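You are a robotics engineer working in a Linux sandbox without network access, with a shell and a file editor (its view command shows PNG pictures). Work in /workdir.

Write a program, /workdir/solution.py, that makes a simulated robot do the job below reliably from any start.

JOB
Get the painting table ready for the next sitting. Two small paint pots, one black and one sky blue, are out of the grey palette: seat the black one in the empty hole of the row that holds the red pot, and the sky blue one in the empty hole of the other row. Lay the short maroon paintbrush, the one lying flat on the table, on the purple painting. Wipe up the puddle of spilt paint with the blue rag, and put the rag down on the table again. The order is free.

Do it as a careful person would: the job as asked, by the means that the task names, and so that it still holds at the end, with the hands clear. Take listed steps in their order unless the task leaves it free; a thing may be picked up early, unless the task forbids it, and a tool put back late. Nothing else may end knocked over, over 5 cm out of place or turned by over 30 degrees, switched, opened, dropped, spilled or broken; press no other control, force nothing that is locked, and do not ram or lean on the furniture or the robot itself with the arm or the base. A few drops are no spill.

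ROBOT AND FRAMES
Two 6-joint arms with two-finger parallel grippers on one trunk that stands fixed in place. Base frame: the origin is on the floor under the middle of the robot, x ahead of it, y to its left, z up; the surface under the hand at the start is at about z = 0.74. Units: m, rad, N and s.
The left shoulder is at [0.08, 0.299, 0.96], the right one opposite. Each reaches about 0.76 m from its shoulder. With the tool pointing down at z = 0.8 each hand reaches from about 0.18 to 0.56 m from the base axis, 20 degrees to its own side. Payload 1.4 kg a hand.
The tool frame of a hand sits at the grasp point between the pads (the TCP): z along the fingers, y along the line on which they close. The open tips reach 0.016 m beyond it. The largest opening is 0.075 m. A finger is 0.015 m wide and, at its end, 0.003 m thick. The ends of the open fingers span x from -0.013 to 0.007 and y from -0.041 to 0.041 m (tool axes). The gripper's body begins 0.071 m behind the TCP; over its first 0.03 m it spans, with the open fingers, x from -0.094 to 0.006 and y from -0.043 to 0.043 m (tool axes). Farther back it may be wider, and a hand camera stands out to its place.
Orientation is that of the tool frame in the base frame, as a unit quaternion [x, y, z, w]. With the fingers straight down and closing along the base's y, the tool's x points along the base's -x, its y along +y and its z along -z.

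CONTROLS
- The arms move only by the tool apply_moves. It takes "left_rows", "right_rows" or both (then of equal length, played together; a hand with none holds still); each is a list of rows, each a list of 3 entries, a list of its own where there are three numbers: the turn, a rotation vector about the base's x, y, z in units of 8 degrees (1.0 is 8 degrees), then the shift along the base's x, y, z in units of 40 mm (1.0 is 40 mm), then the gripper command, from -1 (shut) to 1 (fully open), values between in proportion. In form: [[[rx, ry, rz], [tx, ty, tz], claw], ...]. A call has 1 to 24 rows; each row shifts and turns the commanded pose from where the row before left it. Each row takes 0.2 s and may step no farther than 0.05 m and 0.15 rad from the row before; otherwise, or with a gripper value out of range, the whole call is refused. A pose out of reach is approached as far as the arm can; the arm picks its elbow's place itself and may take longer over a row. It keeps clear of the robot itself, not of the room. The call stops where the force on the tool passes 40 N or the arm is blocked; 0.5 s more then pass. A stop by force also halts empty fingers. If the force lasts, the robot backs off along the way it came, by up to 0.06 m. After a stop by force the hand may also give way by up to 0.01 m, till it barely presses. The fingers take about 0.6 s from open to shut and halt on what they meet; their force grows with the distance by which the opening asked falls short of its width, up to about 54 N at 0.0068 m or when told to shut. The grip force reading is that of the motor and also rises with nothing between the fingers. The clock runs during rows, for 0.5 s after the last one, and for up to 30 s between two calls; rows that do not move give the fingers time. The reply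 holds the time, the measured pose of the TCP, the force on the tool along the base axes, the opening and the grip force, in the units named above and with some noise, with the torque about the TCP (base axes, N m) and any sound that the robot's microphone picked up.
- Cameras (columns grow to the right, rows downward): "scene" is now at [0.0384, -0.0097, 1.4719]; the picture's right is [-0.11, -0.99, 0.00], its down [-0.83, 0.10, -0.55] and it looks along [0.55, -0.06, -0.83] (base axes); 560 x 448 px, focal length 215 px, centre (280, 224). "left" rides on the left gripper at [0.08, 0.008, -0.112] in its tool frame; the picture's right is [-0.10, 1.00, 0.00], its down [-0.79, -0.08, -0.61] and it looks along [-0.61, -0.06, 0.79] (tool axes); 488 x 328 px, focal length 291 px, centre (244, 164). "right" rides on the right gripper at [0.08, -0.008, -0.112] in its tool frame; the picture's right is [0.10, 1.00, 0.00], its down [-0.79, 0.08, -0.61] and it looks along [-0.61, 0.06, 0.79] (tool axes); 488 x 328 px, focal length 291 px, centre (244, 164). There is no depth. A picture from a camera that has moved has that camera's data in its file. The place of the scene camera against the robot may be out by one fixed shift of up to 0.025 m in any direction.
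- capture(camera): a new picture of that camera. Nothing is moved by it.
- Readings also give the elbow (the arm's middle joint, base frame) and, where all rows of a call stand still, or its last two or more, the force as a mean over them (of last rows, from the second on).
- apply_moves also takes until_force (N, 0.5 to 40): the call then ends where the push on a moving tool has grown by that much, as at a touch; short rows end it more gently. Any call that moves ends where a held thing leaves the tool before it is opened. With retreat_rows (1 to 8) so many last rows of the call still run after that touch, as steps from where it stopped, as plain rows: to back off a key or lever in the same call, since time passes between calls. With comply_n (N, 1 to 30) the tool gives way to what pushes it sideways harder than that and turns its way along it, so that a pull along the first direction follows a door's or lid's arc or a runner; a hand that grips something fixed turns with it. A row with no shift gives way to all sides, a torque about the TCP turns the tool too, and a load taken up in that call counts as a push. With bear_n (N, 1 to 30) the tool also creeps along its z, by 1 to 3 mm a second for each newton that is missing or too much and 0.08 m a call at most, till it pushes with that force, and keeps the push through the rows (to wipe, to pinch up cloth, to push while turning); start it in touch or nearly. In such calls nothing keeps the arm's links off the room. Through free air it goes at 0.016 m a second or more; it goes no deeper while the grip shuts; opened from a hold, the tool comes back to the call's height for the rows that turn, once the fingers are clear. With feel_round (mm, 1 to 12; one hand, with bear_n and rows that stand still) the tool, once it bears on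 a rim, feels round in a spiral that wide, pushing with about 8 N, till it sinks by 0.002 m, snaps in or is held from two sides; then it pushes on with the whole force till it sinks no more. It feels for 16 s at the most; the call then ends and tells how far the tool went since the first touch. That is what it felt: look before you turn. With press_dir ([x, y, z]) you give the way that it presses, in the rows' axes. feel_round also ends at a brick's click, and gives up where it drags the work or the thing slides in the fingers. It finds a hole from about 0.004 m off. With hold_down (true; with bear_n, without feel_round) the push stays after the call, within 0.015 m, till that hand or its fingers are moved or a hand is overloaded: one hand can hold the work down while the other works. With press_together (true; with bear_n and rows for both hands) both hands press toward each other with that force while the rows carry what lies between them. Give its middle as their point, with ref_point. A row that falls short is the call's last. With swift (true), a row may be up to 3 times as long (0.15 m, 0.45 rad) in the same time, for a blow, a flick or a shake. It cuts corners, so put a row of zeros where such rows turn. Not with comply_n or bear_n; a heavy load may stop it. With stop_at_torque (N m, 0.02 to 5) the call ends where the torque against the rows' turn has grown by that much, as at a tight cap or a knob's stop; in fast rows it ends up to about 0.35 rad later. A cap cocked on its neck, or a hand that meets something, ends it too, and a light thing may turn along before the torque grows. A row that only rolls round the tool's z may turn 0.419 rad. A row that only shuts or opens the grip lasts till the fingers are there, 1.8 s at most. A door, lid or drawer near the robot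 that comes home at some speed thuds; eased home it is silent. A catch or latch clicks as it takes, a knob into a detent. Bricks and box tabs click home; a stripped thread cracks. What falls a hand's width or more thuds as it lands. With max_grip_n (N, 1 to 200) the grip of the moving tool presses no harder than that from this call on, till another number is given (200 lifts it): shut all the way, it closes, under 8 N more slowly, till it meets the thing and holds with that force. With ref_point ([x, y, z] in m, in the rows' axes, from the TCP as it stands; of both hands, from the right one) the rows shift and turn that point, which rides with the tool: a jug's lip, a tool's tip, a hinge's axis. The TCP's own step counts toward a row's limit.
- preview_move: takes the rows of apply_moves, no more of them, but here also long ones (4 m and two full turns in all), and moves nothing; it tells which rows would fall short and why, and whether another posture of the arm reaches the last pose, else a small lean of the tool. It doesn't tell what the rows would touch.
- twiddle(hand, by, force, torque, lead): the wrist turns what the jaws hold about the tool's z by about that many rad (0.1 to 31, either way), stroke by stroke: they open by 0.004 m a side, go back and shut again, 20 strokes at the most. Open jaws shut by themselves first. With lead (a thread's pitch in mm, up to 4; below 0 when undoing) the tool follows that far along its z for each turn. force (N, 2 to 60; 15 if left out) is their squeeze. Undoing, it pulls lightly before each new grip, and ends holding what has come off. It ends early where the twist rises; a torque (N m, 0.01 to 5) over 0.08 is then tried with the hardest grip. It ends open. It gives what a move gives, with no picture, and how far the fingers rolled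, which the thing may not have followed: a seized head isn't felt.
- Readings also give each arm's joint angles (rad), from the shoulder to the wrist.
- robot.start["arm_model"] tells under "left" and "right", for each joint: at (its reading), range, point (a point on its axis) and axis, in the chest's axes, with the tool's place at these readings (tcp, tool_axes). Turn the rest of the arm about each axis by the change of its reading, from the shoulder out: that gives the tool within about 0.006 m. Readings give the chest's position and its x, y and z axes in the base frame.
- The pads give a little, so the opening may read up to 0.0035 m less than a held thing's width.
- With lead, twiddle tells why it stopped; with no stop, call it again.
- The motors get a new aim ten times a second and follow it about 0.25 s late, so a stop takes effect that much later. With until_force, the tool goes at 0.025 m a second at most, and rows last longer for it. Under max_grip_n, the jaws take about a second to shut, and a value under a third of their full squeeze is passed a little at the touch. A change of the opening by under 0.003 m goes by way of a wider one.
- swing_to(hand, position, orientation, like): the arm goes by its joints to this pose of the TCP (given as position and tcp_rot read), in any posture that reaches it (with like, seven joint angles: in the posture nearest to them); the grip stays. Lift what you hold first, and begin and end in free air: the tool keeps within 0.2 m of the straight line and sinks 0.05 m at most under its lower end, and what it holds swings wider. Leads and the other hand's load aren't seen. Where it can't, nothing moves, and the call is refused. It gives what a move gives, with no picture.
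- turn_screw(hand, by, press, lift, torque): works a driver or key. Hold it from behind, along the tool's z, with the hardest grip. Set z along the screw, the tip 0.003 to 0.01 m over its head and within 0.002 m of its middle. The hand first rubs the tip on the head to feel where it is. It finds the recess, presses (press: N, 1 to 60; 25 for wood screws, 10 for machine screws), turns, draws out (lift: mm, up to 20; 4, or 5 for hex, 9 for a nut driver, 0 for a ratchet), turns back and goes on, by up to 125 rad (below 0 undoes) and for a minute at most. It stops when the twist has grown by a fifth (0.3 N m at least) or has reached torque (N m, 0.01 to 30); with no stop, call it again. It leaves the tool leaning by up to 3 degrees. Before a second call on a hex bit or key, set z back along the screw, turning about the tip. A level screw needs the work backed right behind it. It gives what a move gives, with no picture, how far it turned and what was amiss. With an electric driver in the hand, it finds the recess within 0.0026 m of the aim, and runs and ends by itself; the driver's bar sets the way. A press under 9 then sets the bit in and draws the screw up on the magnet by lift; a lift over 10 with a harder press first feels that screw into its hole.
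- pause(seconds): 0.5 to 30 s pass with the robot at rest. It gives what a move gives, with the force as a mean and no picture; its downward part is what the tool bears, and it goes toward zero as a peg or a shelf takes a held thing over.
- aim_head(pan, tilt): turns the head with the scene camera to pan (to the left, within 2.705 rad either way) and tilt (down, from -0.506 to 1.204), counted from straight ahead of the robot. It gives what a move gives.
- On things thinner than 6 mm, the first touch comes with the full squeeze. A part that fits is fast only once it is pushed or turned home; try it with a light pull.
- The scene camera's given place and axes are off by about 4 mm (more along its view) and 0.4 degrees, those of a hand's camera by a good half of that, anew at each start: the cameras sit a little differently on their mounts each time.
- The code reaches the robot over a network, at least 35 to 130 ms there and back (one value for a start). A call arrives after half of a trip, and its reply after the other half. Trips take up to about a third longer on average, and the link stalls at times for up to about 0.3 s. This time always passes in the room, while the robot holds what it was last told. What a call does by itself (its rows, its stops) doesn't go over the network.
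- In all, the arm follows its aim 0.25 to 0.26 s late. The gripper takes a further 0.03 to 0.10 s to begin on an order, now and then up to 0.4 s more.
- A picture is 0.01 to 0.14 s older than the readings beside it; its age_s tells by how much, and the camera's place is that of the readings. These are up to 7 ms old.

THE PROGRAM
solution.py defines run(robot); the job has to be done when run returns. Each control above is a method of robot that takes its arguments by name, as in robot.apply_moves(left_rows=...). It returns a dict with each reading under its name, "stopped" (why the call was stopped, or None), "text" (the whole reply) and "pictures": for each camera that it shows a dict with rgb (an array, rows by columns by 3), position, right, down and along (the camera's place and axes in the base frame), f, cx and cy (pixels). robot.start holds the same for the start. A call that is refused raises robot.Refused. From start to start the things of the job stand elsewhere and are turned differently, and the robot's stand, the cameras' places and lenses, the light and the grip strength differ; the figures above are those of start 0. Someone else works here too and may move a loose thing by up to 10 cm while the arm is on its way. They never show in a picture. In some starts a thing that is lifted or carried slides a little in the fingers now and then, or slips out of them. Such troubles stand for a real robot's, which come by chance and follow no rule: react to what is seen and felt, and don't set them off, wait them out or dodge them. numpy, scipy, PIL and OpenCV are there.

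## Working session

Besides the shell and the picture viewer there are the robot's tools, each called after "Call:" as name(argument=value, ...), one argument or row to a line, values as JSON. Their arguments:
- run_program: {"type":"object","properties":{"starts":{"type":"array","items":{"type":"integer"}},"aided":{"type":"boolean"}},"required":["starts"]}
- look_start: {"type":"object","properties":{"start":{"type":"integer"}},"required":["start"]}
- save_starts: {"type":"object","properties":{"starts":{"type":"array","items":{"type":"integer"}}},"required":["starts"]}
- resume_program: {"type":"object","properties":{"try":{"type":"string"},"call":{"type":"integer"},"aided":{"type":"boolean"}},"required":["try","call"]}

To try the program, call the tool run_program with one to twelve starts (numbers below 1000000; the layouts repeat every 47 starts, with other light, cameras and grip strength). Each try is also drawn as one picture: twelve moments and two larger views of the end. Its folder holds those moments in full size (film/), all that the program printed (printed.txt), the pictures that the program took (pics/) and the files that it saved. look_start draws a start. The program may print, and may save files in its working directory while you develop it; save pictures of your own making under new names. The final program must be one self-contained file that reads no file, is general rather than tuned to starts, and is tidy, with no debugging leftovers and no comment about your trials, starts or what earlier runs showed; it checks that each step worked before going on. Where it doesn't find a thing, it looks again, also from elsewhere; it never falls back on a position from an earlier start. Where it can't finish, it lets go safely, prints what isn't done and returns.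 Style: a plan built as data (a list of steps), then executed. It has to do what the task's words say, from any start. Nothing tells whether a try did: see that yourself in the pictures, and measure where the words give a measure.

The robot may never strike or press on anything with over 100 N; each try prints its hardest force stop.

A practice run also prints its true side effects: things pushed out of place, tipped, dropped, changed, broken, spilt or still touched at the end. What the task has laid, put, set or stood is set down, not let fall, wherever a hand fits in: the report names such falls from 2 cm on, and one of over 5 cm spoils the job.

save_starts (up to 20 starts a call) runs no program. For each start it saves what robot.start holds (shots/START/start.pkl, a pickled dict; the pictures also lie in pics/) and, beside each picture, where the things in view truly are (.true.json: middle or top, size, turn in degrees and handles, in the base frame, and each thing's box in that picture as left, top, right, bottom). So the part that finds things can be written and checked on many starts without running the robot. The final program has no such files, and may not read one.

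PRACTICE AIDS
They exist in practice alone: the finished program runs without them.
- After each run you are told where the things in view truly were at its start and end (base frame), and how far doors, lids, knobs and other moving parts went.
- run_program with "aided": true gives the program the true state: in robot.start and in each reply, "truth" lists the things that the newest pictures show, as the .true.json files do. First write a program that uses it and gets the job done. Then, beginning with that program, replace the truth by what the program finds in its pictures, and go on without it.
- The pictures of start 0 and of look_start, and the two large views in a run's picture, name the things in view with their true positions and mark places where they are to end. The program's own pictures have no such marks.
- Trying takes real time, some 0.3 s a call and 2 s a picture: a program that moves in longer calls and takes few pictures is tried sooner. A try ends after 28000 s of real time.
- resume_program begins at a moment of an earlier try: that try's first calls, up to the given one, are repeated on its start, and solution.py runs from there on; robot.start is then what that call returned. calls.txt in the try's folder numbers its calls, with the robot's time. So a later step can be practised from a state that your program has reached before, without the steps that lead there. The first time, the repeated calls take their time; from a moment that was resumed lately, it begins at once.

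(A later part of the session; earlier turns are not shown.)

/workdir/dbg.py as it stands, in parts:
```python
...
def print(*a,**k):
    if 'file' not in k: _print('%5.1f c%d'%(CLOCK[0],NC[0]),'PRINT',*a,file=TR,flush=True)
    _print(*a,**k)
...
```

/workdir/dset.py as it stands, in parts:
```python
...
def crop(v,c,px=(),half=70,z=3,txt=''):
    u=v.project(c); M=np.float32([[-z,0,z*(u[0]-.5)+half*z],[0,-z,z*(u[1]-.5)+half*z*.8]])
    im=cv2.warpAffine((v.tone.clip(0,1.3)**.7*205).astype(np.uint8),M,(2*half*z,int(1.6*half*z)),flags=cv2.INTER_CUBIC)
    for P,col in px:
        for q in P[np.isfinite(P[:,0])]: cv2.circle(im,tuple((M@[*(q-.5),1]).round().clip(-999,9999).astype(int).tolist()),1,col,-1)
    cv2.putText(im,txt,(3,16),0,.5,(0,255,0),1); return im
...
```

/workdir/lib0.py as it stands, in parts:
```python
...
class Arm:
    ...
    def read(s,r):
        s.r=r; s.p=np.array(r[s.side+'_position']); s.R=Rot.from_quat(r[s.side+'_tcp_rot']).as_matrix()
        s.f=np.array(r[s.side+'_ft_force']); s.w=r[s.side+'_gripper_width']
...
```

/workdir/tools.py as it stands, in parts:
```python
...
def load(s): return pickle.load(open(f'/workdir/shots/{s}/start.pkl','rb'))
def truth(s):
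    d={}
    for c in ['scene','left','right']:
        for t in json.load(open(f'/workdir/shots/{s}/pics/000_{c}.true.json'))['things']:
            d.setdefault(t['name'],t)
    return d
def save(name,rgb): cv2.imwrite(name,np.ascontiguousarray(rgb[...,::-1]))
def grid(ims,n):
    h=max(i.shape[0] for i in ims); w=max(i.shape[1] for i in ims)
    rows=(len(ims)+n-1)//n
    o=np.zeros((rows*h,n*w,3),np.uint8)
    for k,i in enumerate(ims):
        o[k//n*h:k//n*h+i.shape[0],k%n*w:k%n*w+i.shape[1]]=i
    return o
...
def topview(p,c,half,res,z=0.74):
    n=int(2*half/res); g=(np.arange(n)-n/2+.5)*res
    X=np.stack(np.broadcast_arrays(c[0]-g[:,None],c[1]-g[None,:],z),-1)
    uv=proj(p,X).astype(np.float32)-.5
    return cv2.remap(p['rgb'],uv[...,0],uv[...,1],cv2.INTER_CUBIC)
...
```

Call:
run_program(
  starts=[9400,9414,9416,9417,9419,9424,9426,9427,9437,9441,9444,9445],
)

```text
start 9400: the program ran to its end; ended at 301 s after 167 calls; force stops 0; side effects: none; picture: runs/029_start9400/film.png
truly, at the start (base frame, m): black paint pot middle [0.273, 0.282, 0.748], turned -115.0 degrees; near right palette socket top [0.541, 0.361, 0.743], turned 180.0 degrees; sky blue paint pot middle [0.369, 0.281, 0.748], turned 10.0 degrees; far right palette socket top [0.54, 0.319, 0.743], turned 180.0 degrees; short maroon paintbrush middle [0.325, 0.19, 0.744], turned 154.0 degrees; painted canvas panel middle [0.656, 0.0, 0.742], turned 21.0 degrees; paint rag middle [0.517, 0.529, 0.749]; painting table top [0.569, 0.315, 0.74], turned 180.0 degrees; grey paint pot middle [0.583, 0.36, 0.751], turned -32.0 degrees; mauve paint pot middle [0.582, 0.318, 0.751], turned 5.0 degrees; red paint pot middle [0.625, 0.359, 0.751], turned -69.0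 degrees; pink paint pot middle [0.624, 0.317, 0.751], turned -32.0 degrees; rinse bowl middle [0.641, 0.463, 0.766], turned -145.0 degrees; paint palette middle [0.646, 0.338, 0.748], turned 179.0 degrees; coral paint pot middle [0.667, 0.358, 0.751], turned 5.0 degrees; ice blue paint pot middle [0.666, 0.316, 0.751], turned 116.0 degrees
truly, at the end (base frame, m): black paint pot middle [0.541, 0.361, 0.751], turned -17.0 degrees; near right palette socket top [0.541, 0.361, 0.743], turned 180.0 degrees; sky blue paint pot middle [0.54, 0.319, 0.751], turned 57.0 degrees; far right palette socket top [0.54, 0.319, 0.743], turned 180.0 degrees; short maroon paintbrush middle [0.655, -0.008, 0.748], turned 62.0 degrees; painted canvas panel middle [0.655, 0.0, 0.742], turned 21.0 degrees; paint rag middle [0.515, 0.532, 0.749]; painting table top [0.569, 0.315, 0.74], turned 180.0 degrees
The painting table is ready.

start 9414: the program ran to its end; ended at 290 s after 175 calls; force stops 0; side effects: none; picture: runs/029_start9414/film.png
truly, at the start (base frame, m): black paint pot middle [0.474, 0.393, 0.748], turned -86.0 degrees; near right palette socket top [0.541, 0.411, 0.743], turned 180.0 degrees; sky blue paint pot middle [0.282, 0.298, 0.748], turned 162.0 degrees; far right palette socket top [0.54, 0.369, 0.743], turned 180.0 degrees; short maroon paintbrush middle [0.396, 0.103, 0.744], turned -77.0 degrees; painted canvas panel middle [0.659, 0.025, 0.742], turned -101.0 degrees; paint rag middle [0.517, 0.579, 0.749]; painting table top [0.569, 0.365, 0.74], turned 180.0 degrees; mauve paint pot middle [0.582, 0.368, 0.751], turned 5.0 degrees; grey paint pot middle [0.583, 0.41, 0.751], turned -32.0 degrees; pink paint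 pot middle [0.624, 0.367, 0.751], turned -32.0 degrees; red paint pot middle [0.625, 0.409, 0.751], turned -69.0 degrees; paint palette middle [0.646, 0.388, 0.748], turned 179.0 degrees; rinse bowl middle [0.641, 0.513, 0.766], turned -145.0 degrees; ice blue paint pot middle [0.666, 0.366, 0.751], turned 116.0 degrees
truly, at the end (base frame, m): black paint pot middle [0.541, 0.411, 0.751], turned -56.0 degrees; near right palette socket top [0.541, 0.411, 0.743], turned -180.0 degrees; sky blue paint pot middle [0.54, 0.369, 0.751], turned 117.0 degrees; far right palette socket top [0.54, 0.369, 0.743], turned -180.0 degrees; short maroon paintbrush middle [0.638, 0.025, 0.748], turned -43.0 degrees; painted canvas panel middle [0.658, 0.024, 0.742], turned -101.0 degrees; paint rag middle [0.516, 0.58, 0.749]; painting table top [0.569, 0.365, 0.74], turned 180.0 degrees
The painting table is ready.

start 9416: the program ran to its end; ended at 306 s after 182 calls; force stops 0; side effects: none; picture: runs/029_start9416/film.png
truly, at the start (base frame, m): black paint pot middle [0.523, -0.053, 0.748], turned -66.0 degrees; near right palette socket top [0.603, -0.092, 0.743], turned 135.0 degrees; sky blue paint pot middle [0.405, 0.063, 0.748], turned -60.0 degrees; far right palette socket top [0.572, -0.121, 0.743], turned 135.0 degrees; short maroon paintbrush middle [0.244, -0.313, 0.744], turned 160.0 degrees; painted canvas panel middle [0.48, -0.496, 0.742], turned 136.0 degrees; paint rag middle [0.705, 0.044, 0.749]; painting table top [0.59, -0.144, 0.74], turned 135.0 degrees; mauve paint pot middle [0.601, -0.151, 0.751], turned -40.0 degrees; pink paint pot middle [0.63, -0.181, 0.751], turned -77.0 degrees; grey paint pot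 middle [0.632, -0.122, 0.751], turned -77.0 degrees; ice blue paint pot middle [0.659, -0.212, 0.751], turned 71.0 degrees; paint palette middle [0.66, -0.182, 0.748], turned 134.0 degrees; red paint pot middle [0.661, -0.152, 0.751], turned -114.0 degrees; violet paint pot middle [0.689, -0.242, 0.751], turned -3.0 degrees; coral paint pot middle [0.69, -0.183, 0.751], turned -40.0 degrees
truly, at the end (base frame, m): black paint pot middle [0.603, -0.092, 0.751], turned -102.0 degrees; near right palette socket top [0.602, -0.092, 0.743], turned 135.0 degrees; sky blue paint pot middle [0.572, -0.121, 0.751], turned -105.0 degrees; far right palette socket top [0.572, -0.121, 0.743], turned 135.0 degrees; short maroon paintbrush middle [0.478, -0.496, 0.748], turned -133.0 degrees; painted canvas panel middle [0.48, -0.496, 0.742], turned 136.0 degrees; paint rag middle [0.7, 0.05, 0.749]; painting table top [0.59, -0.144, 0.74], turned 135.0 degrees; tablet middle [0.535, 0.506, 1.034], turned 137.0 degrees
The painting table is ready.

start 9417: the program ran to its end; ended at 295 s after 164 calls; force stops 0; side effects: none; picture: runs/029_start9417/film.png
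truly, at the start (base frame, m): black paint pot middle [0.284, 0.286, 0.748], turned -43.0 degrees; near right palette socket top [0.541, 0.361, 0.743], turned 180.0 degrees; sky blue paint pot middle [0.332, 0.124, 0.748], turned -174.0 degrees; far right palette socket top [0.54, 0.319, 0.743], turned 180.0 degrees; short maroon paintbrush middle [0.25, 0.016, 0.744], turned -145.0 degrees; painted canvas panel middle [0.709, 0.078, 0.742], turned 2.0 degrees; paint rag middle [0.517, 0.529, 0.749]; painting table top [0.569, 0.315, 0.74], turned 180.0 degrees; grey paint pot middle [0.583, 0.36, 0.751], turned -32.0 degrees; mauve paint pot middle [0.582, 0.318, 0.751], turned 5.0 degrees; red paint pot middle [0.625, 0.359, 0.751], turned -69.0 degrees; pink paint pot middle [0.624, 0.317, 0.751], turned -32.0 degrees; rinse bowl middle [0.641, 0.463, 0.766], turned -145.0 degrees; paint palette middle [0.646, 0.338, 0.748], turned 179.0 degrees; coral paint pot middle [0.667, 0.358, 0.751], turned 5.0 degrees; ice blue paint pot middle [0.666, 0.316, 0.751], turned 116.0 degrees
truly, at the end (base frame, m): black paint pot middle [0.541, 0.361, 0.751], turned 2.0 degrees; near right palette socket top [0.541, 0.361, 0.743], turned 180.0 degrees; sky blue paint pot middle [0.54, 0.319, 0.751], turned 177.0 degrees; far right palette socket top [0.54, 0.319, 0.743], turned 180.0 degrees; short maroon paintbrush middle [0.647, 0.082, 0.748], turned -86.0 degrees; painted canvas panel middle [0.707, 0.077, 0.742], turned 2.0 degrees; paint rag middle [0.521, 0.527, 0.749]; painting table top [0.569, 0.315, 0.74], turned 180.0 degrees
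The painting table is ready.

start 9419: the program ran to its end; ended at 308 s after 178 calls; force stops 0; side effects: none; picture: runs/029_start9419/film.png
truly, at the start (base frame, m): black paint pot middle [0.403, 0.273, 0.748], turned -10.0 degrees; near right palette socket top [0.541, 0.361, 0.743], turned 180.0 degrees; sky blue paint pot middle [0.404, 0.141, 0.748], turned 89.0 degrees; far right palette socket top [0.54, 0.319, 0.743], turned 180.0 degrees; short maroon paintbrush middle [0.312, 0.192, 0.744], turned 107.0 degrees; painted canvas panel middle [0.739, 0.068, 0.742], turned -72.0 degrees; paint rag middle [0.517, 0.529, 0.749]; painting table top [0.569, 0.315, 0.74], turned 180.0 degrees; mauve paint pot middle [0.582, 0.318, 0.751], turned 5.0 degrees; grey paint pot middle [0.583, 0.36, 0.751], turned -32.0 degrees; pink paint pot middle [0.624, 0.317, 0.751], turned -32.0 degrees; red paint pot middle [0.625, 0.359, 0.751], turned -69.0 degrees; paint palette middle [0.646, 0.338, 0.748], turned 179.0 degrees; rinse bowl middle [0.641, 0.463, 0.766], turned -145.0 degrees; ice blue paint pot middle [0.666, 0.316, 0.751], turned 116.0 degrees; coral paint pot middle [0.667, 0.358, 0.751], turned 5.0 degrees
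truly, at the end (base frame, m): black paint pot middle [0.541, 0.361, 0.751], turned 36.0 degrees; near right palette socket top [0.541, 0.361, 0.743], turned -180.0 degrees; sky blue paint pot middle [0.54, 0.319, 0.751], turned 68.0 degrees; far right palette socket top [0.54, 0.319, 0.743], turned -180.0 degrees; short maroon paintbrush middle [0.735, 0.058, 0.748], turned 57.0 degrees; painted canvas panel middle [0.739, 0.068, 0.742], turned -72.0 degrees; paint rag middle [0.517, 0.527, 0.749]; painting table top [0.569, 0.315, 0.74], turned 180.0 degrees
The painting table is ready.

start 9424: the program ran to its end; ended at 332 s after 207 calls; force stops 0; side effects: none; picture: runs/029_start9424/film.png
truly, at the start (base frame, m): black paint pot middle [0.4, 0.025, 0.748], turned 129.0 degrees; near right palette socket top [0.603, -0.092, 0.743], turned 135.0 degrees; sky blue paint pot middle [0.449, -0.037, 0.748], turned 171.0 degrees; far right palette socket top [0.572, -0.121, 0.743], turned 135.0 degrees; short maroon paintbrush middle [0.293, -0.144, 0.744], turned 108.0 degrees; painted canvas panel middle [0.549, -0.472, 0.742], turned -136.0 degrees; paint rag middle [0.705, 0.044, 0.749]; painting table top [0.59, -0.144, 0.74], turned 135.0 degrees; mauve paint pot middle [0.601, -0.151, 0.751], turned -40.0 degrees; pink paint pot middle [0.63, -0.181, 0.751], turned -77.0 degrees; ice blue paint pot middle [0.659, -0.212, 0.751], turned 71.0 degrees; paint palette middle [0.66, -0.182, 0.748], turned 134.0 degrees; grey paint pot middle [0.632, -0.122, 0.751], turned -77.0 degrees; violet paint pot middle [0.689, -0.242, 0.751], turned -3.0 degrees; red paint pot middle [0.661, -0.152, 0.751], turned -114.0 degrees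; coral paint pot middle [0.69, -0.183, 0.751], turned -40.0 degrees
truly, at the end (base frame, m): black paint pot middle [0.602, -0.092, 0.751], turned 79.0 degrees; near right palette socket top [0.602, -0.092, 0.743], turned 135.0 degrees; sky blue paint pot middle [0.572, -0.121, 0.751], turned 140.0 degrees; far right palette socket top [0.572, -0.121, 0.743], turned 135.0 degrees; short maroon paintbrush middle [0.542, -0.472, 0.748], turned 94.0 degrees; painted canvas panel middle [0.548, -0.473, 0.742], turned -136.0 degrees; paint rag middle [0.702, 0.049, 0.749]; painting table top [0.59, -0.144, 0.74], turned 135.0 degrees; tablet middle [0.535, 0.506, 1.034], turned 136.0 degrees
The painting table is ready.

start 9426: the program ran to its end; ended at 336 s after 199 calls; force stops 0; side effects: none; picture: runs/029_start9426/film.png
truly, at the start (base frame, m): black paint pot middle [0.416, 0.102, 0.748], turned -136.0 degrees; near right palette socket top [0.603, -0.092, 0.743], turned 135.0 degrees; sky blue paint pot middle [0.441, -0.008, 0.748], turned -133.0 degrees; far right palette socket top [0.572, -0.121, 0.743], turned 135.0 degrees; short maroon paintbrush middle [0.253, -0.193, 0.744], turned -130.0 degrees; painted canvas panel middle [0.43, -0.378, 0.742], turned 88.0 degrees; paint rag middle [0.705, 0.044, 0.749]; painting table top [0.59, -0.144, 0.74], turned 135.0 degrees; mauve paint pot middle [0.601, -0.151, 0.751], turned -40.0 degrees; grey paint pot middle [0.632, -0.122, 0.751], turned -77.0 degrees; pink paint pot middle [0.63, -0.181, 0.751], turned -77.0 degrees; red paint pot middle [0.661, -0.152, 0.751], turned -114.0 degrees; paint palette middle [0.66, -0.182, 0.748], turned 134.0 degrees
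truly, at the end (base frame, m): black paint pot middle [0.602, -0.092, 0.751], turned 169.0 degrees; near right palette socket top [0.602, -0.092, 0.743], turned 135.0 degrees; sky blue paint pot middle [0.572, -0.121, 0.751], turned -167.0 degrees; far right palette socket top [0.572, -0.121, 0.743], turned 135.0 degrees; short maroon paintbrush middle [0.419, -0.375, 0.748], turned -138.0 degrees; painted canvas panel middle [0.429, -0.377, 0.742], turned 88.0 degrees; paint rag middle [0.699, 0.049, 0.749]; painting table top [0.59, -0.144, 0.74], turned 135.0 degrees; tablet middle [0.535, 0.506, 1.034], turned 136.0 degrees
The painting table is ready.

start 9427: the program ran to its end; ended at 431 s after 229 calls; force stops 0; side effects: none; picture: runs/029_start9427/film.png
truly, at the start (base frame, m): black paint pot middle [0.427, -0.132, 0.748], turned 130.0 degrees; near right palette socket top [0.567, -0.127, 0.743], turned 135.0 degrees; sky blue paint pot middle [0.299, -0.002, 0.748], turned -100.0 degrees; far right palette socket top [0.537, -0.156, 0.743], turned 135.0 degrees; short maroon paintbrush middle [0.296, -0.25, 0.744], turned 71.0 degrees; painted canvas panel middle [0.492, -0.519, 0.742], turned 21.0 degrees; paint rag middle [0.669, 0.009, 0.749]; painting table top [0.554, -0.18, 0.74], turned 135.0 degrees; mauve paint pot middle [0.566, -0.186, 0.751], turned -40.0 degrees; pink paint pot middle [0.595, -0.217, 0.751], turned -77.0 degrees; grey paint pot middle [0.596, -0.157, 0.751], turned -77.0 degrees; ice blue paint pot middle [0.624, -0.247, 0.751], turned 71.0 degrees; paint palette middle [0.625, -0.217, 0.748], turned 134.0 degrees; red paint pot middle [0.625, -0.188, 0.751], turned -114.0 degrees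; violet paint pot middle [0.653, -0.277, 0.751], turned -3.0 degrees; coral paint pot middle [0.654, -0.218, 0.751], turned -40.0 degrees
truly, at the end (base frame, m): black paint pot middle [0.568, -0.126, 0.751], turned 108.0 degrees; near right palette socket top [0.567, -0.126, 0.743], turned 134.0 degrees; sky blue paint pot middle [0.537, -0.154, 0.751], turned -152.0 degrees; far right palette socket top [0.537, -0.155, 0.743], turned 134.0 degrees; short maroon paintbrush middle [0.475, -0.505, 0.748], turned 80.0 degrees; painted canvas panel middle [0.494, -0.52, 0.742], turned 20.0 degrees; paint rag middle [0.67, 0.009, 0.749]; painting table top [0.554, -0.18, 0.74], turned 135.0 degrees; tablet middle [0.5, 0.471, 1.034], turned 137.0 degrees
The painting table is ready.

start 9437: the program ran to its end; ended at 303 s after 171 calls; force stops 0; side effects: none; picture: runs/029_start9437/film.png
truly, at the start (base frame, m): black paint pot middle [0.261, 0.245, 0.748], turned 118.0 degrees; near right palette socket top [0.491, 0.311, 0.743], turned 180.0 degrees; sky blue paint pot middle [0.396, 0.066, 0.748], turned 155.0 degrees; far right palette socket top [0.49, 0.269, 0.743], turned 180.0 degrees; short maroon paintbrush middle [0.228, -0.037, 0.744], turned 174.0 degrees; painted canvas panel middle [0.677, -0.039, 0.742], turned 173.0 degrees; paint rag middle [0.467, 0.479, 0.749]; painting table top [0.519, 0.265, 0.74], turned 180.0 degrees; grey paint pot middle [0.533, 0.31, 0.751], turned -32.0 degrees; mauve paint pot middle [0.532, 0.268, 0.751], turned 5.0 degrees; red paint pot middle [0.575, 0.309, 0.751], turned -69.0 degrees; pink paint pot middle [0.574, 0.267, 0.751], turned -32.0 degrees; paint palette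 middle [0.596, 0.288, 0.748], turned 179.0 degrees; rinse bowl middle [0.591, 0.413, 0.766], turned -145.0 degrees; coral paint pot middle [0.617, 0.308, 0.751], turned 5.0 degrees; ice blue paint pot middle [0.616, 0.266, 0.751], turned 116.0 degrees
truly, at the end (base frame, m): black paint pot middle [0.491, 0.311, 0.751], turned -144.0 degrees; near right palette socket top [0.491, 0.311, 0.743], turned 180.0 degrees; sky blue paint pot middle [0.49, 0.269, 0.751], turned 157.0 degrees; far right palette socket top [0.49, 0.269, 0.743], turned 180.0 degrees; short maroon paintbrush middle [0.619, -0.041, 0.748], turned 99.0 degrees; painted canvas panel middle [0.676, -0.039, 0.742], turned 173.0 degrees; paint rag middle [0.47, 0.471, 0.749]; painting table top [0.519, 0.265, 0.74], turned 180.0 degrees
The painting table is ready.

start 9441: the program ran to its end; ended at 385 s after 218 calls; force stops 0; side effects: none; picture: runs/029_start9441/film.png
truly, at the start (base frame, m): black paint pot middle [0.498, 0.068, 0.748], turned 37.0 degrees; near right palette socket top [0.638, -0.056, 0.743], turned 135.0 degrees; sky blue paint pot middle [0.517, -0.101, 0.748], turned -172.0 degrees; far right palette socket top [0.608, -0.085, 0.743], turned 135.0 degrees; short maroon paintbrush middle [0.236, -0.308, 0.744], turned -150.0 degrees; painted canvas panel middle [0.501, -0.416, 0.742], turned -154.0 degrees; paint rag middle [0.74, 0.08, 0.749]; painting table top [0.625, -0.109, 0.74], turned 135.0 degrees; tablet middle [0.571, 0.541, 1.034], turned 137.0 degrees; mauve paint pot middle [0.637, -0.116, 0.751], turned -40.0 degrees; pink paint pot middle [0.666, -0.146, 0.751], turned -77.0 degrees
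truly, at the end (base frame, m): black paint pot middle [0.638, -0.057, 0.751], turned -11.0 degrees; near right palette socket top [0.638, -0.057, 0.743], turned 135.0 degrees; sky blue paint pot middle [0.608, -0.086, 0.751], turned 157.0 degrees; far right palette socket top [0.608, -0.086, 0.743], turned 135.0 degrees; short maroon paintbrush middle [0.49, -0.416, 0.748], turned -113.0 degrees; painted canvas panel middle [0.499, -0.416, 0.742], turned -154.0 degrees; paint rag middle [0.697, 0.061, 0.754]; painting table top [0.625, -0.109, 0.74], turned 135.0 degrees; tablet middle [0.571, 0.541, 1.034], turned 137.0 degrees
The painting table is ready.

start 9444: the program ran to its end; ended at 304 s after 186 calls; force stops 0; side effects: none; picture: runs/029_start9444/film.png
truly, at the start (base frame, m): black paint pot middle [0.234, 0.286, 0.748], turned -31.0 degrees; near right palette socket top [0.491, 0.361, 0.743], turned 180.0 degrees; sky blue paint pot middle [0.276, 0.351, 0.748], turned -39.0 degrees; far right palette socket top [0.49, 0.319, 0.743], turned 180.0 degrees; short maroon paintbrush middle [0.214, 0.018, 0.744], turned -140.0 degrees; painted canvas panel middle [0.718, 0.012, 0.742], turned -38.0 degrees; paint rag middle [0.467, 0.529, 0.749]; painting table top [0.519, 0.315, 0.74], turned 180.0 degrees; mauve paint pot middle [0.532, 0.318, 0.751], turned 5.0 degrees; grey paint pot middle [0.533, 0.36, 0.751], turned -32.0 degrees; pink paint pot middle [0.574, 0.317, 0.751], turned -32.0 degrees; red paint pot middle [0.575, 0.359, 0.751], turned -69.0 degrees; paint palette middle [0.596, 0.338, 0.748], turned 179.0 degrees; ice blue paint pot middle [0.616, 0.316, 0.751], turned 116.0 degrees; coral paint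 pot middle [0.617, 0.358, 0.751], turned 5.0 degrees
truly, at the end (base frame, m): black paint pot middle [0.491, 0.361, 0.751], turned 67.0 degrees; near right palette socket top [0.491, 0.361, 0.743], turned 180.0 degrees; sky blue paint pot middle [0.49, 0.319, 0.751], turned -7.0 degrees; far right palette socket top [0.49, 0.319, 0.743], turned 180.0 degrees; short maroon paintbrush middle [0.677, 0.023, 0.748], turned -98.0 degrees; painted canvas panel middle [0.717, 0.012, 0.742], turned -37.0 degrees; paint rag middle [0.469, 0.525, 0.749]; painting table top [0.519, 0.315, 0.74], turned 180.0 degrees
The painting table is ready.

start 9445: the program ran to its end; ended at 313 s after 181 calls; force stops 0; side effects: none; picture: runs/029_start9445/film.png
truly, at the start (base frame, m): black paint pot middle [0.503, -0.152, 0.748], turned -91.0 degrees; near right palette socket top [0.603, -0.162, 0.743], turned 135.0 degrees; sky blue paint pot middle [0.524, -0.078, 0.748], turned -101.0 degrees; far right palette socket top [0.572, -0.192, 0.743], turned 135.0 degrees; short maroon paintbrush middle [0.195, -0.244, 0.744], turned -169.0 degrees; painted canvas panel middle [0.392, -0.514, 0.742], turned -6.0 degrees; paint rag middle [0.705, -0.026, 0.749]; painting table top [0.59, -0.215, 0.74], turned 135.0 degrees; mauve paint pot middle [0.601, -0.222, 0.751], turned -40.0 degrees; pink paint pot middle [0.63, -0.252, 0.751], turned -77.0 degrees; grey paint pot middle [0.632, -0.193, 0.751], turned -77.0 degrees
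truly, at the end (base frame, m): near right palette socket top [0.602, -0.162, 0.743], turned 135.0 degrees; sky blue paint pot middle [0.572, -0.192, 0.751], turned -123.0 degrees; far right palette socket top [0.572, -0.192, 0.743], turned 135.0 degrees; short maroon paintbrush middle [0.386, -0.521, 0.748], turned -143.0 degrees; painted canvas panel middle [0.389, -0.511, 0.742], turned -6.0 degrees; paint rag middle [0.677, -0.002, 0.748]; painting table top [0.59, -0.215, 0.74], turned 135.0 degrees; tablet middle [0.535, 0.435, 1.034], turned 137.0 degrees
The painting table is ready.
```

```bash
cd /workdir; md5sum solution.py final_v1.py; ls runs | tail -14; ls runs/029_start9400 runs/029_start9400/film; ls runs/029_start9400/pics | tail -12; cat runs/029_start9400/printed.txt | tail -30
```

```text
21f8c8ca389f95b4c8ac7c3269c9ec7f  solution.py
21f8c8ca389f95b4c8ac7c3269c9ec7f  final_v1.py
028_start940031
028_start989230
029_start9400
029_start9414
029_start9416
029_start9417
029_start9419
029_start9424
029_start9426
029_start9427
029_start9437
029_start9441
029_start9444
029_start9445
runs/029_start9400:
calls.txt
film
film.png
pics
printed.txt
solution.py

runs/029_start9400/film:
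00_0s.png
01_20s.png
02_46s.png
03_62s.png
04_80s.png
05_102s.png
06_125s.png
07_158s.png
08_187s.png
09_216s.png
10_272s.png
11_301s.png
106_left.json
106_left.png
109_left.json
109_left.png
139_scene.json
139_scene.png
191_left.json
191_left.png
193_left.json
193_left.png
197_scene.json
197_scene.png
The painting table is ready.
```

```bash
cd /workdir; cat > sheet029.py <<'E'
import glob,sys
from PIL import Image, ImageDraw
ds=sorted(glob.glob('runs/029_start*'))
for part in range(3):
    W,H=700,520
    sh=Image.new('RGB',(W*2,H*2))
    for i,d in enumerate(ds[part*4:part*4+4]):
        f=sorted(glob.glob(d+'/pics/*_scene.png'))[-1]
        im=Image.open(f).convert('RGB').crop((105,70,455,330)).resize((W,H),Image.LANCZOS)
        ImageDraw.Draw(im).text((5,5),f,fill=(255,255,0))
        sh.paste(im,((i%2)*W,(i//2)*H))
    sh.save(f'sheet029_{part}.png')
for d in ds: print(d, open(d+'/printed.txt').read().strip()[-200:], sorted(glob.glob(d+'/pics/*_scene.png'))[-1], open(d+'/calls.txt').read().strip().split('\n')[-1][:100])
E
python3 sheet029.py; python3 -c "
from PIL import Image
print(Image.open('/workdir/runs/029_start9445/film.png').size, Image.open('/workdir/runs/029_start9445/film/00_0s.png').size)"
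```

```text
runs/029_start9400 The painting table is ready. runs/029_start9400/pics/197_scene.png 167 300.8 s capture
runs/029_start9414 The painting table is ready. runs/029_start9414/pics/206_scene.png 175 289.8 s capture
runs/029_start9416 The painting table is ready. runs/029_start9416/pics/214_scene.png 182 306.1 s capture
runs/029_start9417 The painting table is ready. runs/029_start9417/pics/194_scene.png 164 295.1 s capture
runs/029_start9419 The painting table is ready. runs/029_start9419/pics/210_scene.png 178 307.6 s capture
runs/029_start9424 The painting table is ready. runs/029_start9424/pics/241_scene.png 207 332.4 s capture
runs/029_start9426 The painting table is ready. runs/029_start9426/pics/232_scene.png 199 335.9 s capture
runs/029_start9427 The painting table is ready. runs/029_start9427/pics/267_scene.png 229 430.8 s capture
runs/029_start9437 The painting table is ready. runs/029_start9437/pics/203_scene.png 171 302.7 s capture
runs/029_start9441 The painting table is ready. runs/029_start9441/pics/254_scene.png 218 385.0 s capture
runs/029_start9444 The painting table is ready. runs/029_start9444/pics/219_scene.png 186 303.9 s capture
runs/029_start9445 The painting table is ready. runs/029_start9445/pics/213_scene.png 181 313.1 s capture
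(1280, 1000) (640, 400)
```

View /workdir/sheet029_0.png

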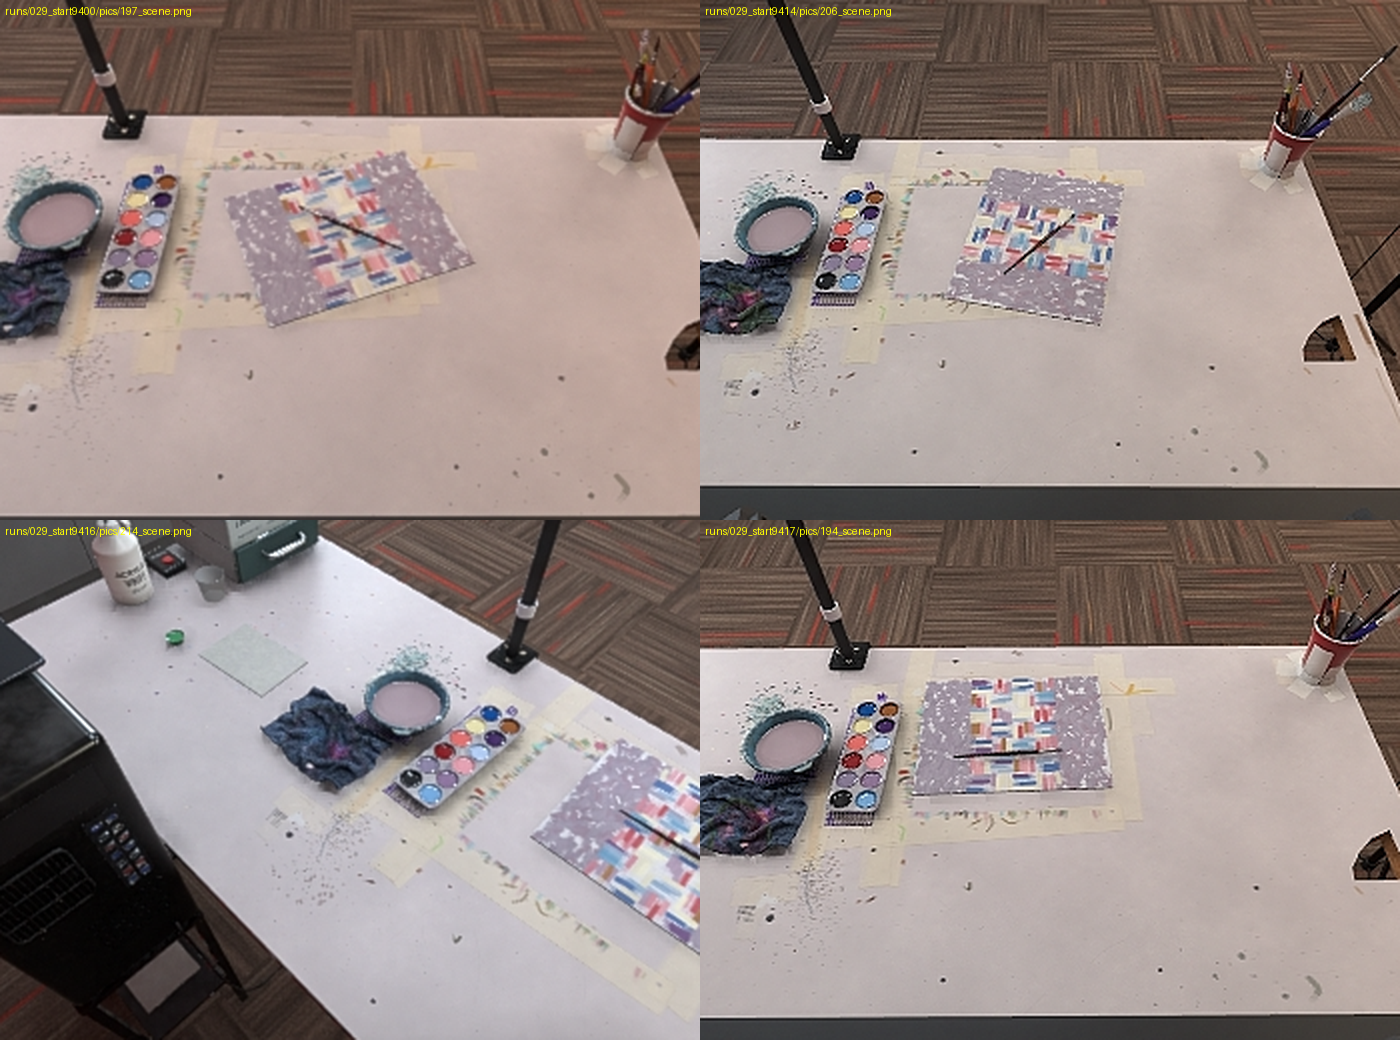

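View /workdir/sheet029_1.png

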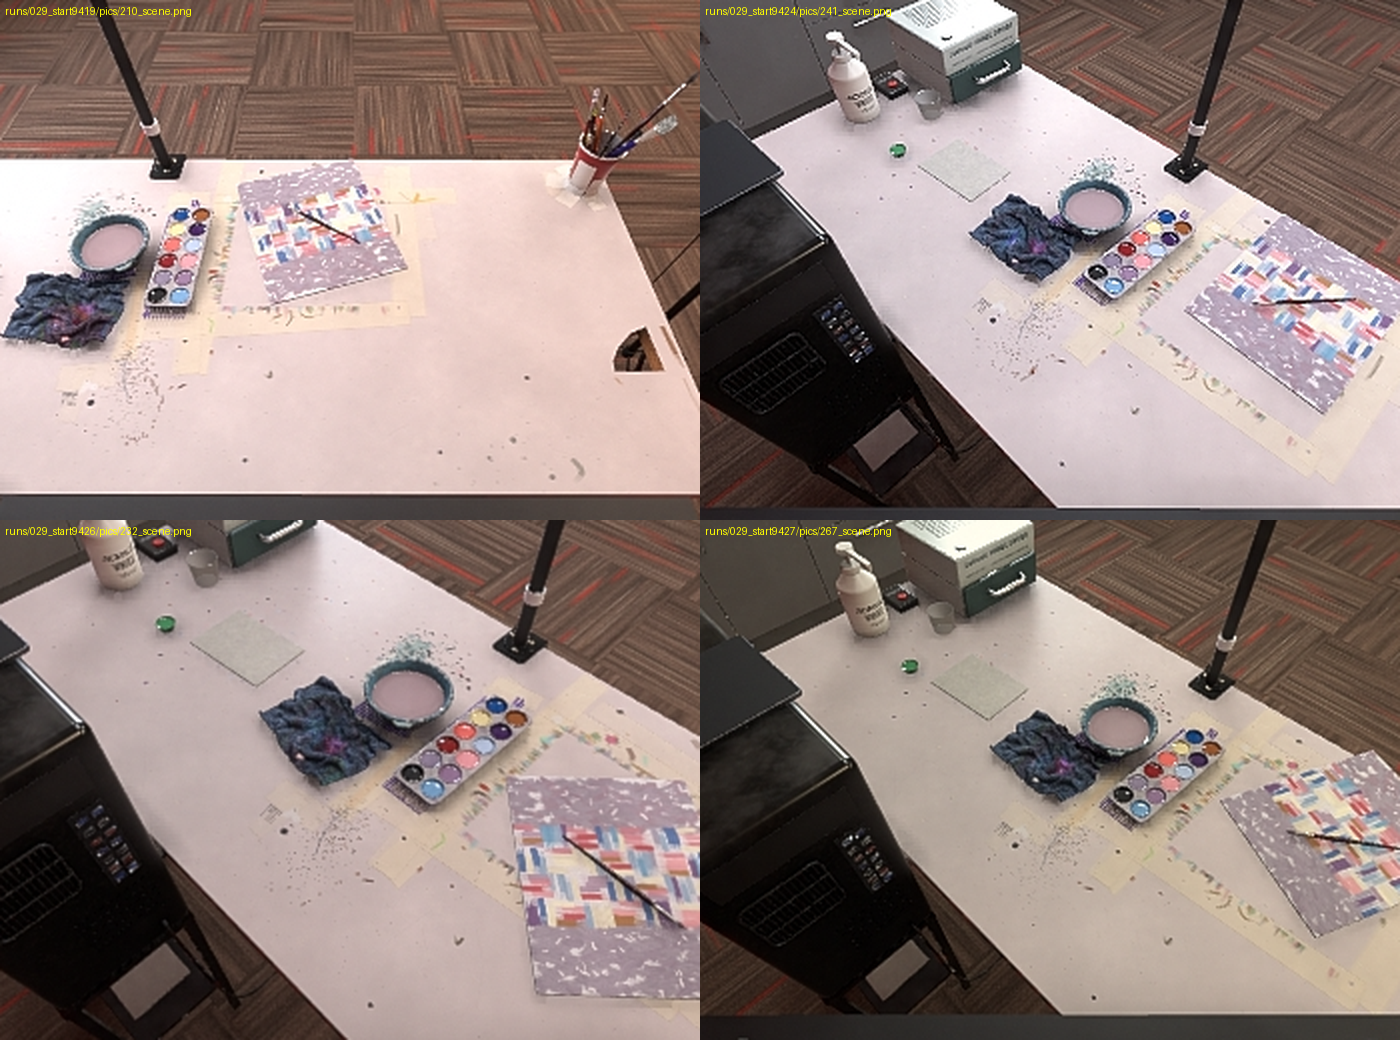

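View /workdir/sheet029_2.png

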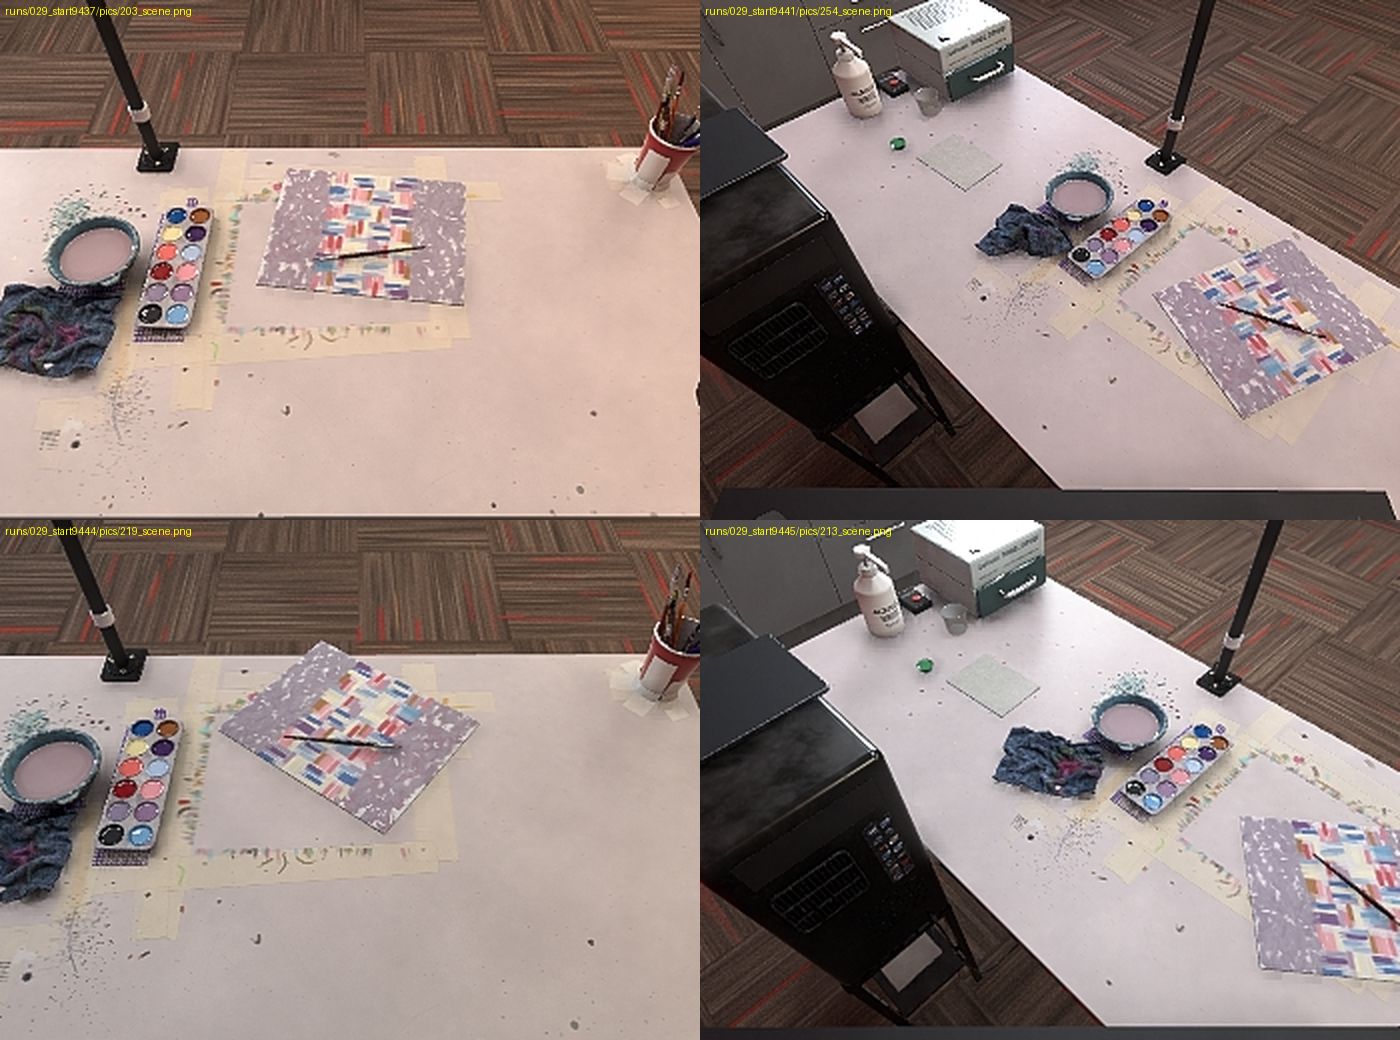

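```bash
cd /workdir; cat tools.py | head -60; ls runs/029_start9414/pics | head -20; cat runs/029_start9414/pics/206_scene.json
```

```text
import pickle, json, numpy as np, cv2
def load(s): return pickle.load(open(f'/workdir/shots/{s}/start.pkl','rb'))
def truth(s):
    d={}
    for c in ['scene','left','right']:
        for t in json.load(open(f'/workdir/shots/{s}/pics/000_{c}.true.json'))['things']:
            d.setdefault(t['name'],t)
    return d
def save(name,rgb): cv2.imwrite(name,np.ascontiguousarray(rgb[...,::-1]))
def grid(ims,n):
    h=max(i.shape[0] for i in ims); w=max(i.shape[1] for i in ims)
    rows=(len(ims)+n-1)//n
    o=np.zeros((rows*h,n*w,3),np.uint8)
    for k,i in enumerate(ims):
        o[k//n*h:k//n*h+i.shape[0],k%n*w:k%n*w+i.shape[1]]=i
    return o
def proj(p,X):
    X=np.asarray(X,float)-np.asarray(p['position']); z=X@np.asarray(p['along'])
    return np.stack([p['cx']+p['f']*(X@np.asarray(p['right']))/z,p['cy']+p['f']*(X@np.asarray(p['down']))/z],-1)
def topview(p,c,half,res,z=0.74):
    n=int(2*half/res); g=(np.arange(n)-n/2+.5)*res
    X=np.stack(np.broadcast_arrays(c[0]-g[:,None],c[1]-g[None,:],z),-1)
    uv=proj(p,X).astype(np.float32)-.5
    return cv2.remap(p['rgb'],uv[...,0],uv[...,1],cv2.INTER_CUBIC)
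import glob,os
def last(n=1): return sorted(glob.glob('/workdir/runs/*'))[-n:]
def pics(run):
    L=pickle.load(open(run+'/log.pkl','rb'))
    from scipy.spatial.transform import Rotation
    st={k:v for k,v in load(int(run.split('start')[1].split('_')[0])%47).items() if k!='pictures'}; out=[]
    for t,r in L:
        if t=='move':
            if 'qc' in r: st[r['side']+'_position']=r['p']; st[r['side']+'_tcp_rot']=Rotation.from_matrix(r['R']).as_quat()
            else: st.update(r)
        else:
            for c,p in r['pictures'].items(): out.append((t,c,p,{**st,**r}))
    return out
def sheet(run,name,n=4,sel=None,crop=None):
    ims=[]
    for k,(t,c,p,r) in enumerate(pics(run)):
        if sel is not None and k not in sel: continue
        im=p['rgb'][::-1,::-1].copy() if c!='scene' else p['rgb'][60:388,36:524].copy()
        cv2.putText(im,f'{k} {t}',(4,322),0,.5,(0,255,0),1); ims.append(im)
    save(name,grid(ims,n))
000_left.json
000_left.png
000_right.json
000_right.png
000_scene.json
000_scene.png
007_scene.json
007_scene.png
012_left.json
012_left.png
018_scene.json
018_scene.png
025_left.json
025_left.png
029_left.json
029_left.png
031_left.json
031_left.png
035_left.json
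035_left.png
{"position": [0.0378, 0.0001, 1.4707], "right": [0.0014, -1.0, 0.0], "down": [-0.8415, -0.0012, -0.5402], "along": [0.5402, 0.0008, -0.8415], "f": 245.1, "cx": 280.0, "cy": 224.0, "age_s": 0.033}
```

```bash
cd /workdir; cat > sheet029b.py <<'E'
import glob,json,numpy as np,cv2
from tools import *
def pic(f):
    p=json.load(open(f[:-4]+'.json')); p['rgb']=cv2.imread(f)[...,::-1].copy(); return p
ims=[]
for d in sorted(glob.glob('runs/029_start*')):
    s=int(d.split('start')[1]); T=truth(s%47)
    k=[n for n in T if 'pud' in n or 'spil' in n]
    t=T[k[0]] if k else None
    if t is None: print(s,list(T)); continue
    c=t.get('middle') or t.get('top'); print(s,k,c)
    fs=sorted(glob.glob(d+'/pics/*_scene.png'))
    for f in (fs[1],fs[-1]):
        im=topview(pic(f),c,0.115,0.001).copy(); cv2.putText(im,f'{s} {f.split("/")[-1][:3]}',(3,14),0,.5,(0,120,0),1); ims.append(im)
save('sheet029b.png',grid(ims,6))
E
python3 sheet029b.py
```

```text
9400 ['black paint pot', 'near right palette socket', 'sky blue paint pot', 'far right palette socket', 'short maroon paintbrush', 'painted canvas panel', 'paint rag', 'painting table', 'mauve paint pot', 'grey paint pot', 'pink paint pot', 'red paint pot', 'paint palette']
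9414 ['black paint pot', 'near right palette socket', 'sky blue paint pot', 'far right palette socket', 'short maroon paintbrush', 'painted canvas panel', 'paint rag', 'painting table', 'mauve paint pot', 'grey paint pot', 'pink paint pot', 'red paint pot', 'paint palette', 'ice blue paint pot']
9416 ['black paint pot', 'near right palette socket', 'sky blue paint pot', 'far right palette socket', 'short maroon paintbrush', 'painted canvas panel', 'paint rag', 'painting table', 'mauve paint pot', 'pink paint pot', 'grey paint pot', 'ice blue paint pot', 'paint palette', 'red paint pot', 'violet paint pot', 'coral paint pot']
9417 ['black paint pot', 'near right palette socket', 'sky blue paint pot', 'far right palette socket', 'short maroon paintbrush', 'painted canvas panel', 'paint rag', 'painting table', 'grey paint pot', 'mauve paint pot', 'red paint pot', 'pink paint pot', 'rinse bowl', 'paint palette', 'coral paint pot', 'ice blue paint pot']
9419 ['black paint pot', 'near right palette socket', 'sky blue paint pot', 'far right palette socket', 'short maroon paintbrush', 'painted canvas panel', 'paint rag', 'painting table', 'mauve paint pot', 'grey paint pot', 'pink paint pot', 'red paint pot', 'paint palette', 'rinse bowl', 'ice blue paint pot', 'coral paint pot']
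9424 ['black paint pot', 'near right palette socket', 'sky blue paint pot', 'far right palette socket', 'short maroon paintbrush', 'painted canvas panel', 'paint rag', 'painting table', 'mauve paint pot', 'pink paint pot', 'grey paint pot', 'ice blue paint pot', 'paint palette', 'red paint pot', 'violet paint pot', 'coral paint pot']
9426 ['black paint pot', 'near right palette socket', 'sky blue paint pot', 'far right palette socket', 'short maroon paintbrush', 'painted canvas panel', 'paint rag', 'painting table', 'mauve paint pot', 'pink paint pot', 'grey paint pot', 'ice blue paint pot', 'paint palette', 'red paint pot', 'violet paint pot', 'coral paint pot']
9427 ['black paint pot', 'near right palette socket', 'sky blue paint pot', 'far right palette socket', 'short maroon paintbrush', 'painted canvas panel', 'paint rag', 'painting table', 'mauve paint pot', 'pink paint pot', 'grey paint pot', 'ice blue paint pot', 'paint palette', 'red paint pot', 'coral paint pot', 'violet paint pot']
9437 ['black paint pot', 'near right palette socket', 'sky blue paint pot', 'far right palette socket', 'short maroon paintbrush', 'painted canvas panel', 'paint rag', 'painting table', 'grey paint pot', 'mauve paint pot', 'red paint pot', 'pink paint pot', 'paint palette', 'rinse bowl', 'coral paint pot', 'ice blue paint pot']
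9441 ['black paint pot', 'near right palette socket', 'sky blue paint pot', 'far right palette socket', 'short maroon paintbrush', 'painted canvas panel', 'paint rag', 'painting table', 'mauve paint pot', 'pink paint pot', 'ice blue paint pot', 'grey paint pot', 'paint palette', 'red paint pot', 'violet paint pot', 'coral paint pot']
9444 ['black paint pot', 'near right palette socket', 'sky blue paint pot', 'far right palette socket', 'short maroon paintbrush', 'painted canvas panel', 'paint rag', 'painting table', 'grey paint pot', 'mauve paint pot', 'red paint pot', 'pink paint pot', 'rinse bowl', 'paint palette', 'coral paint pot', 'ice blue paint pot']
9445 ['black paint pot', 'near right palette socket', 'sky blue paint pot', 'far right palette socket', 'short maroon paintbrush', 'painted canvas panel', 'paint rag', 'painting table', 'mauve paint pot', 'pink paint pot', 'ice blue paint pot', 'paint palette', 'violet paint pot', 'grey paint pot', 'red paint pot', 'brown paint pot']Traceback (most recent call last):
  File "/workdir/sheet029b.py", line 15, in <module>
    save('sheet029b.png',grid(ims,6))
                         ~~~~^^^^^^^
  File "/workdir/tools.py", line 11, in grid
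    h=max(i.shape[0] for i in ims); w=max(i.shape[1] for i in ims)
ValueError: max() iterable argument is empty
```

```bash
cd /workdir; cat > sheet029b.py <<'E'
import glob,json,numpy as np,cv2
from tools import *
def pic(f):
    p=json.load(open(f[:-4]+'.json')); p['rgb']=cv2.imread(f)[...,::-1].copy(); return p
ims=[]
for d in sorted(glob.glob('runs/029_start*')):
    s=int(d.split('start')[1])
    fs=sorted(glob.glob(d+'/pics/*_scene.png'))
    for f in (fs[1],fs[-1]):
        im=topview(pic(f),(0.36,0.17),0.42,0.0012)[130:-170].copy(); cv2.putText(im,f'{s} {f.split("/")[-1][:3]}',(3,14),0,.5,(0,255,0),1); ims.append(im)
for k in range(4): save(f'sheet029b_{k}.png',grid(ims[6*k:6*k+6],2))
E
python3 sheet029b.py
```

```text
(no output)
```

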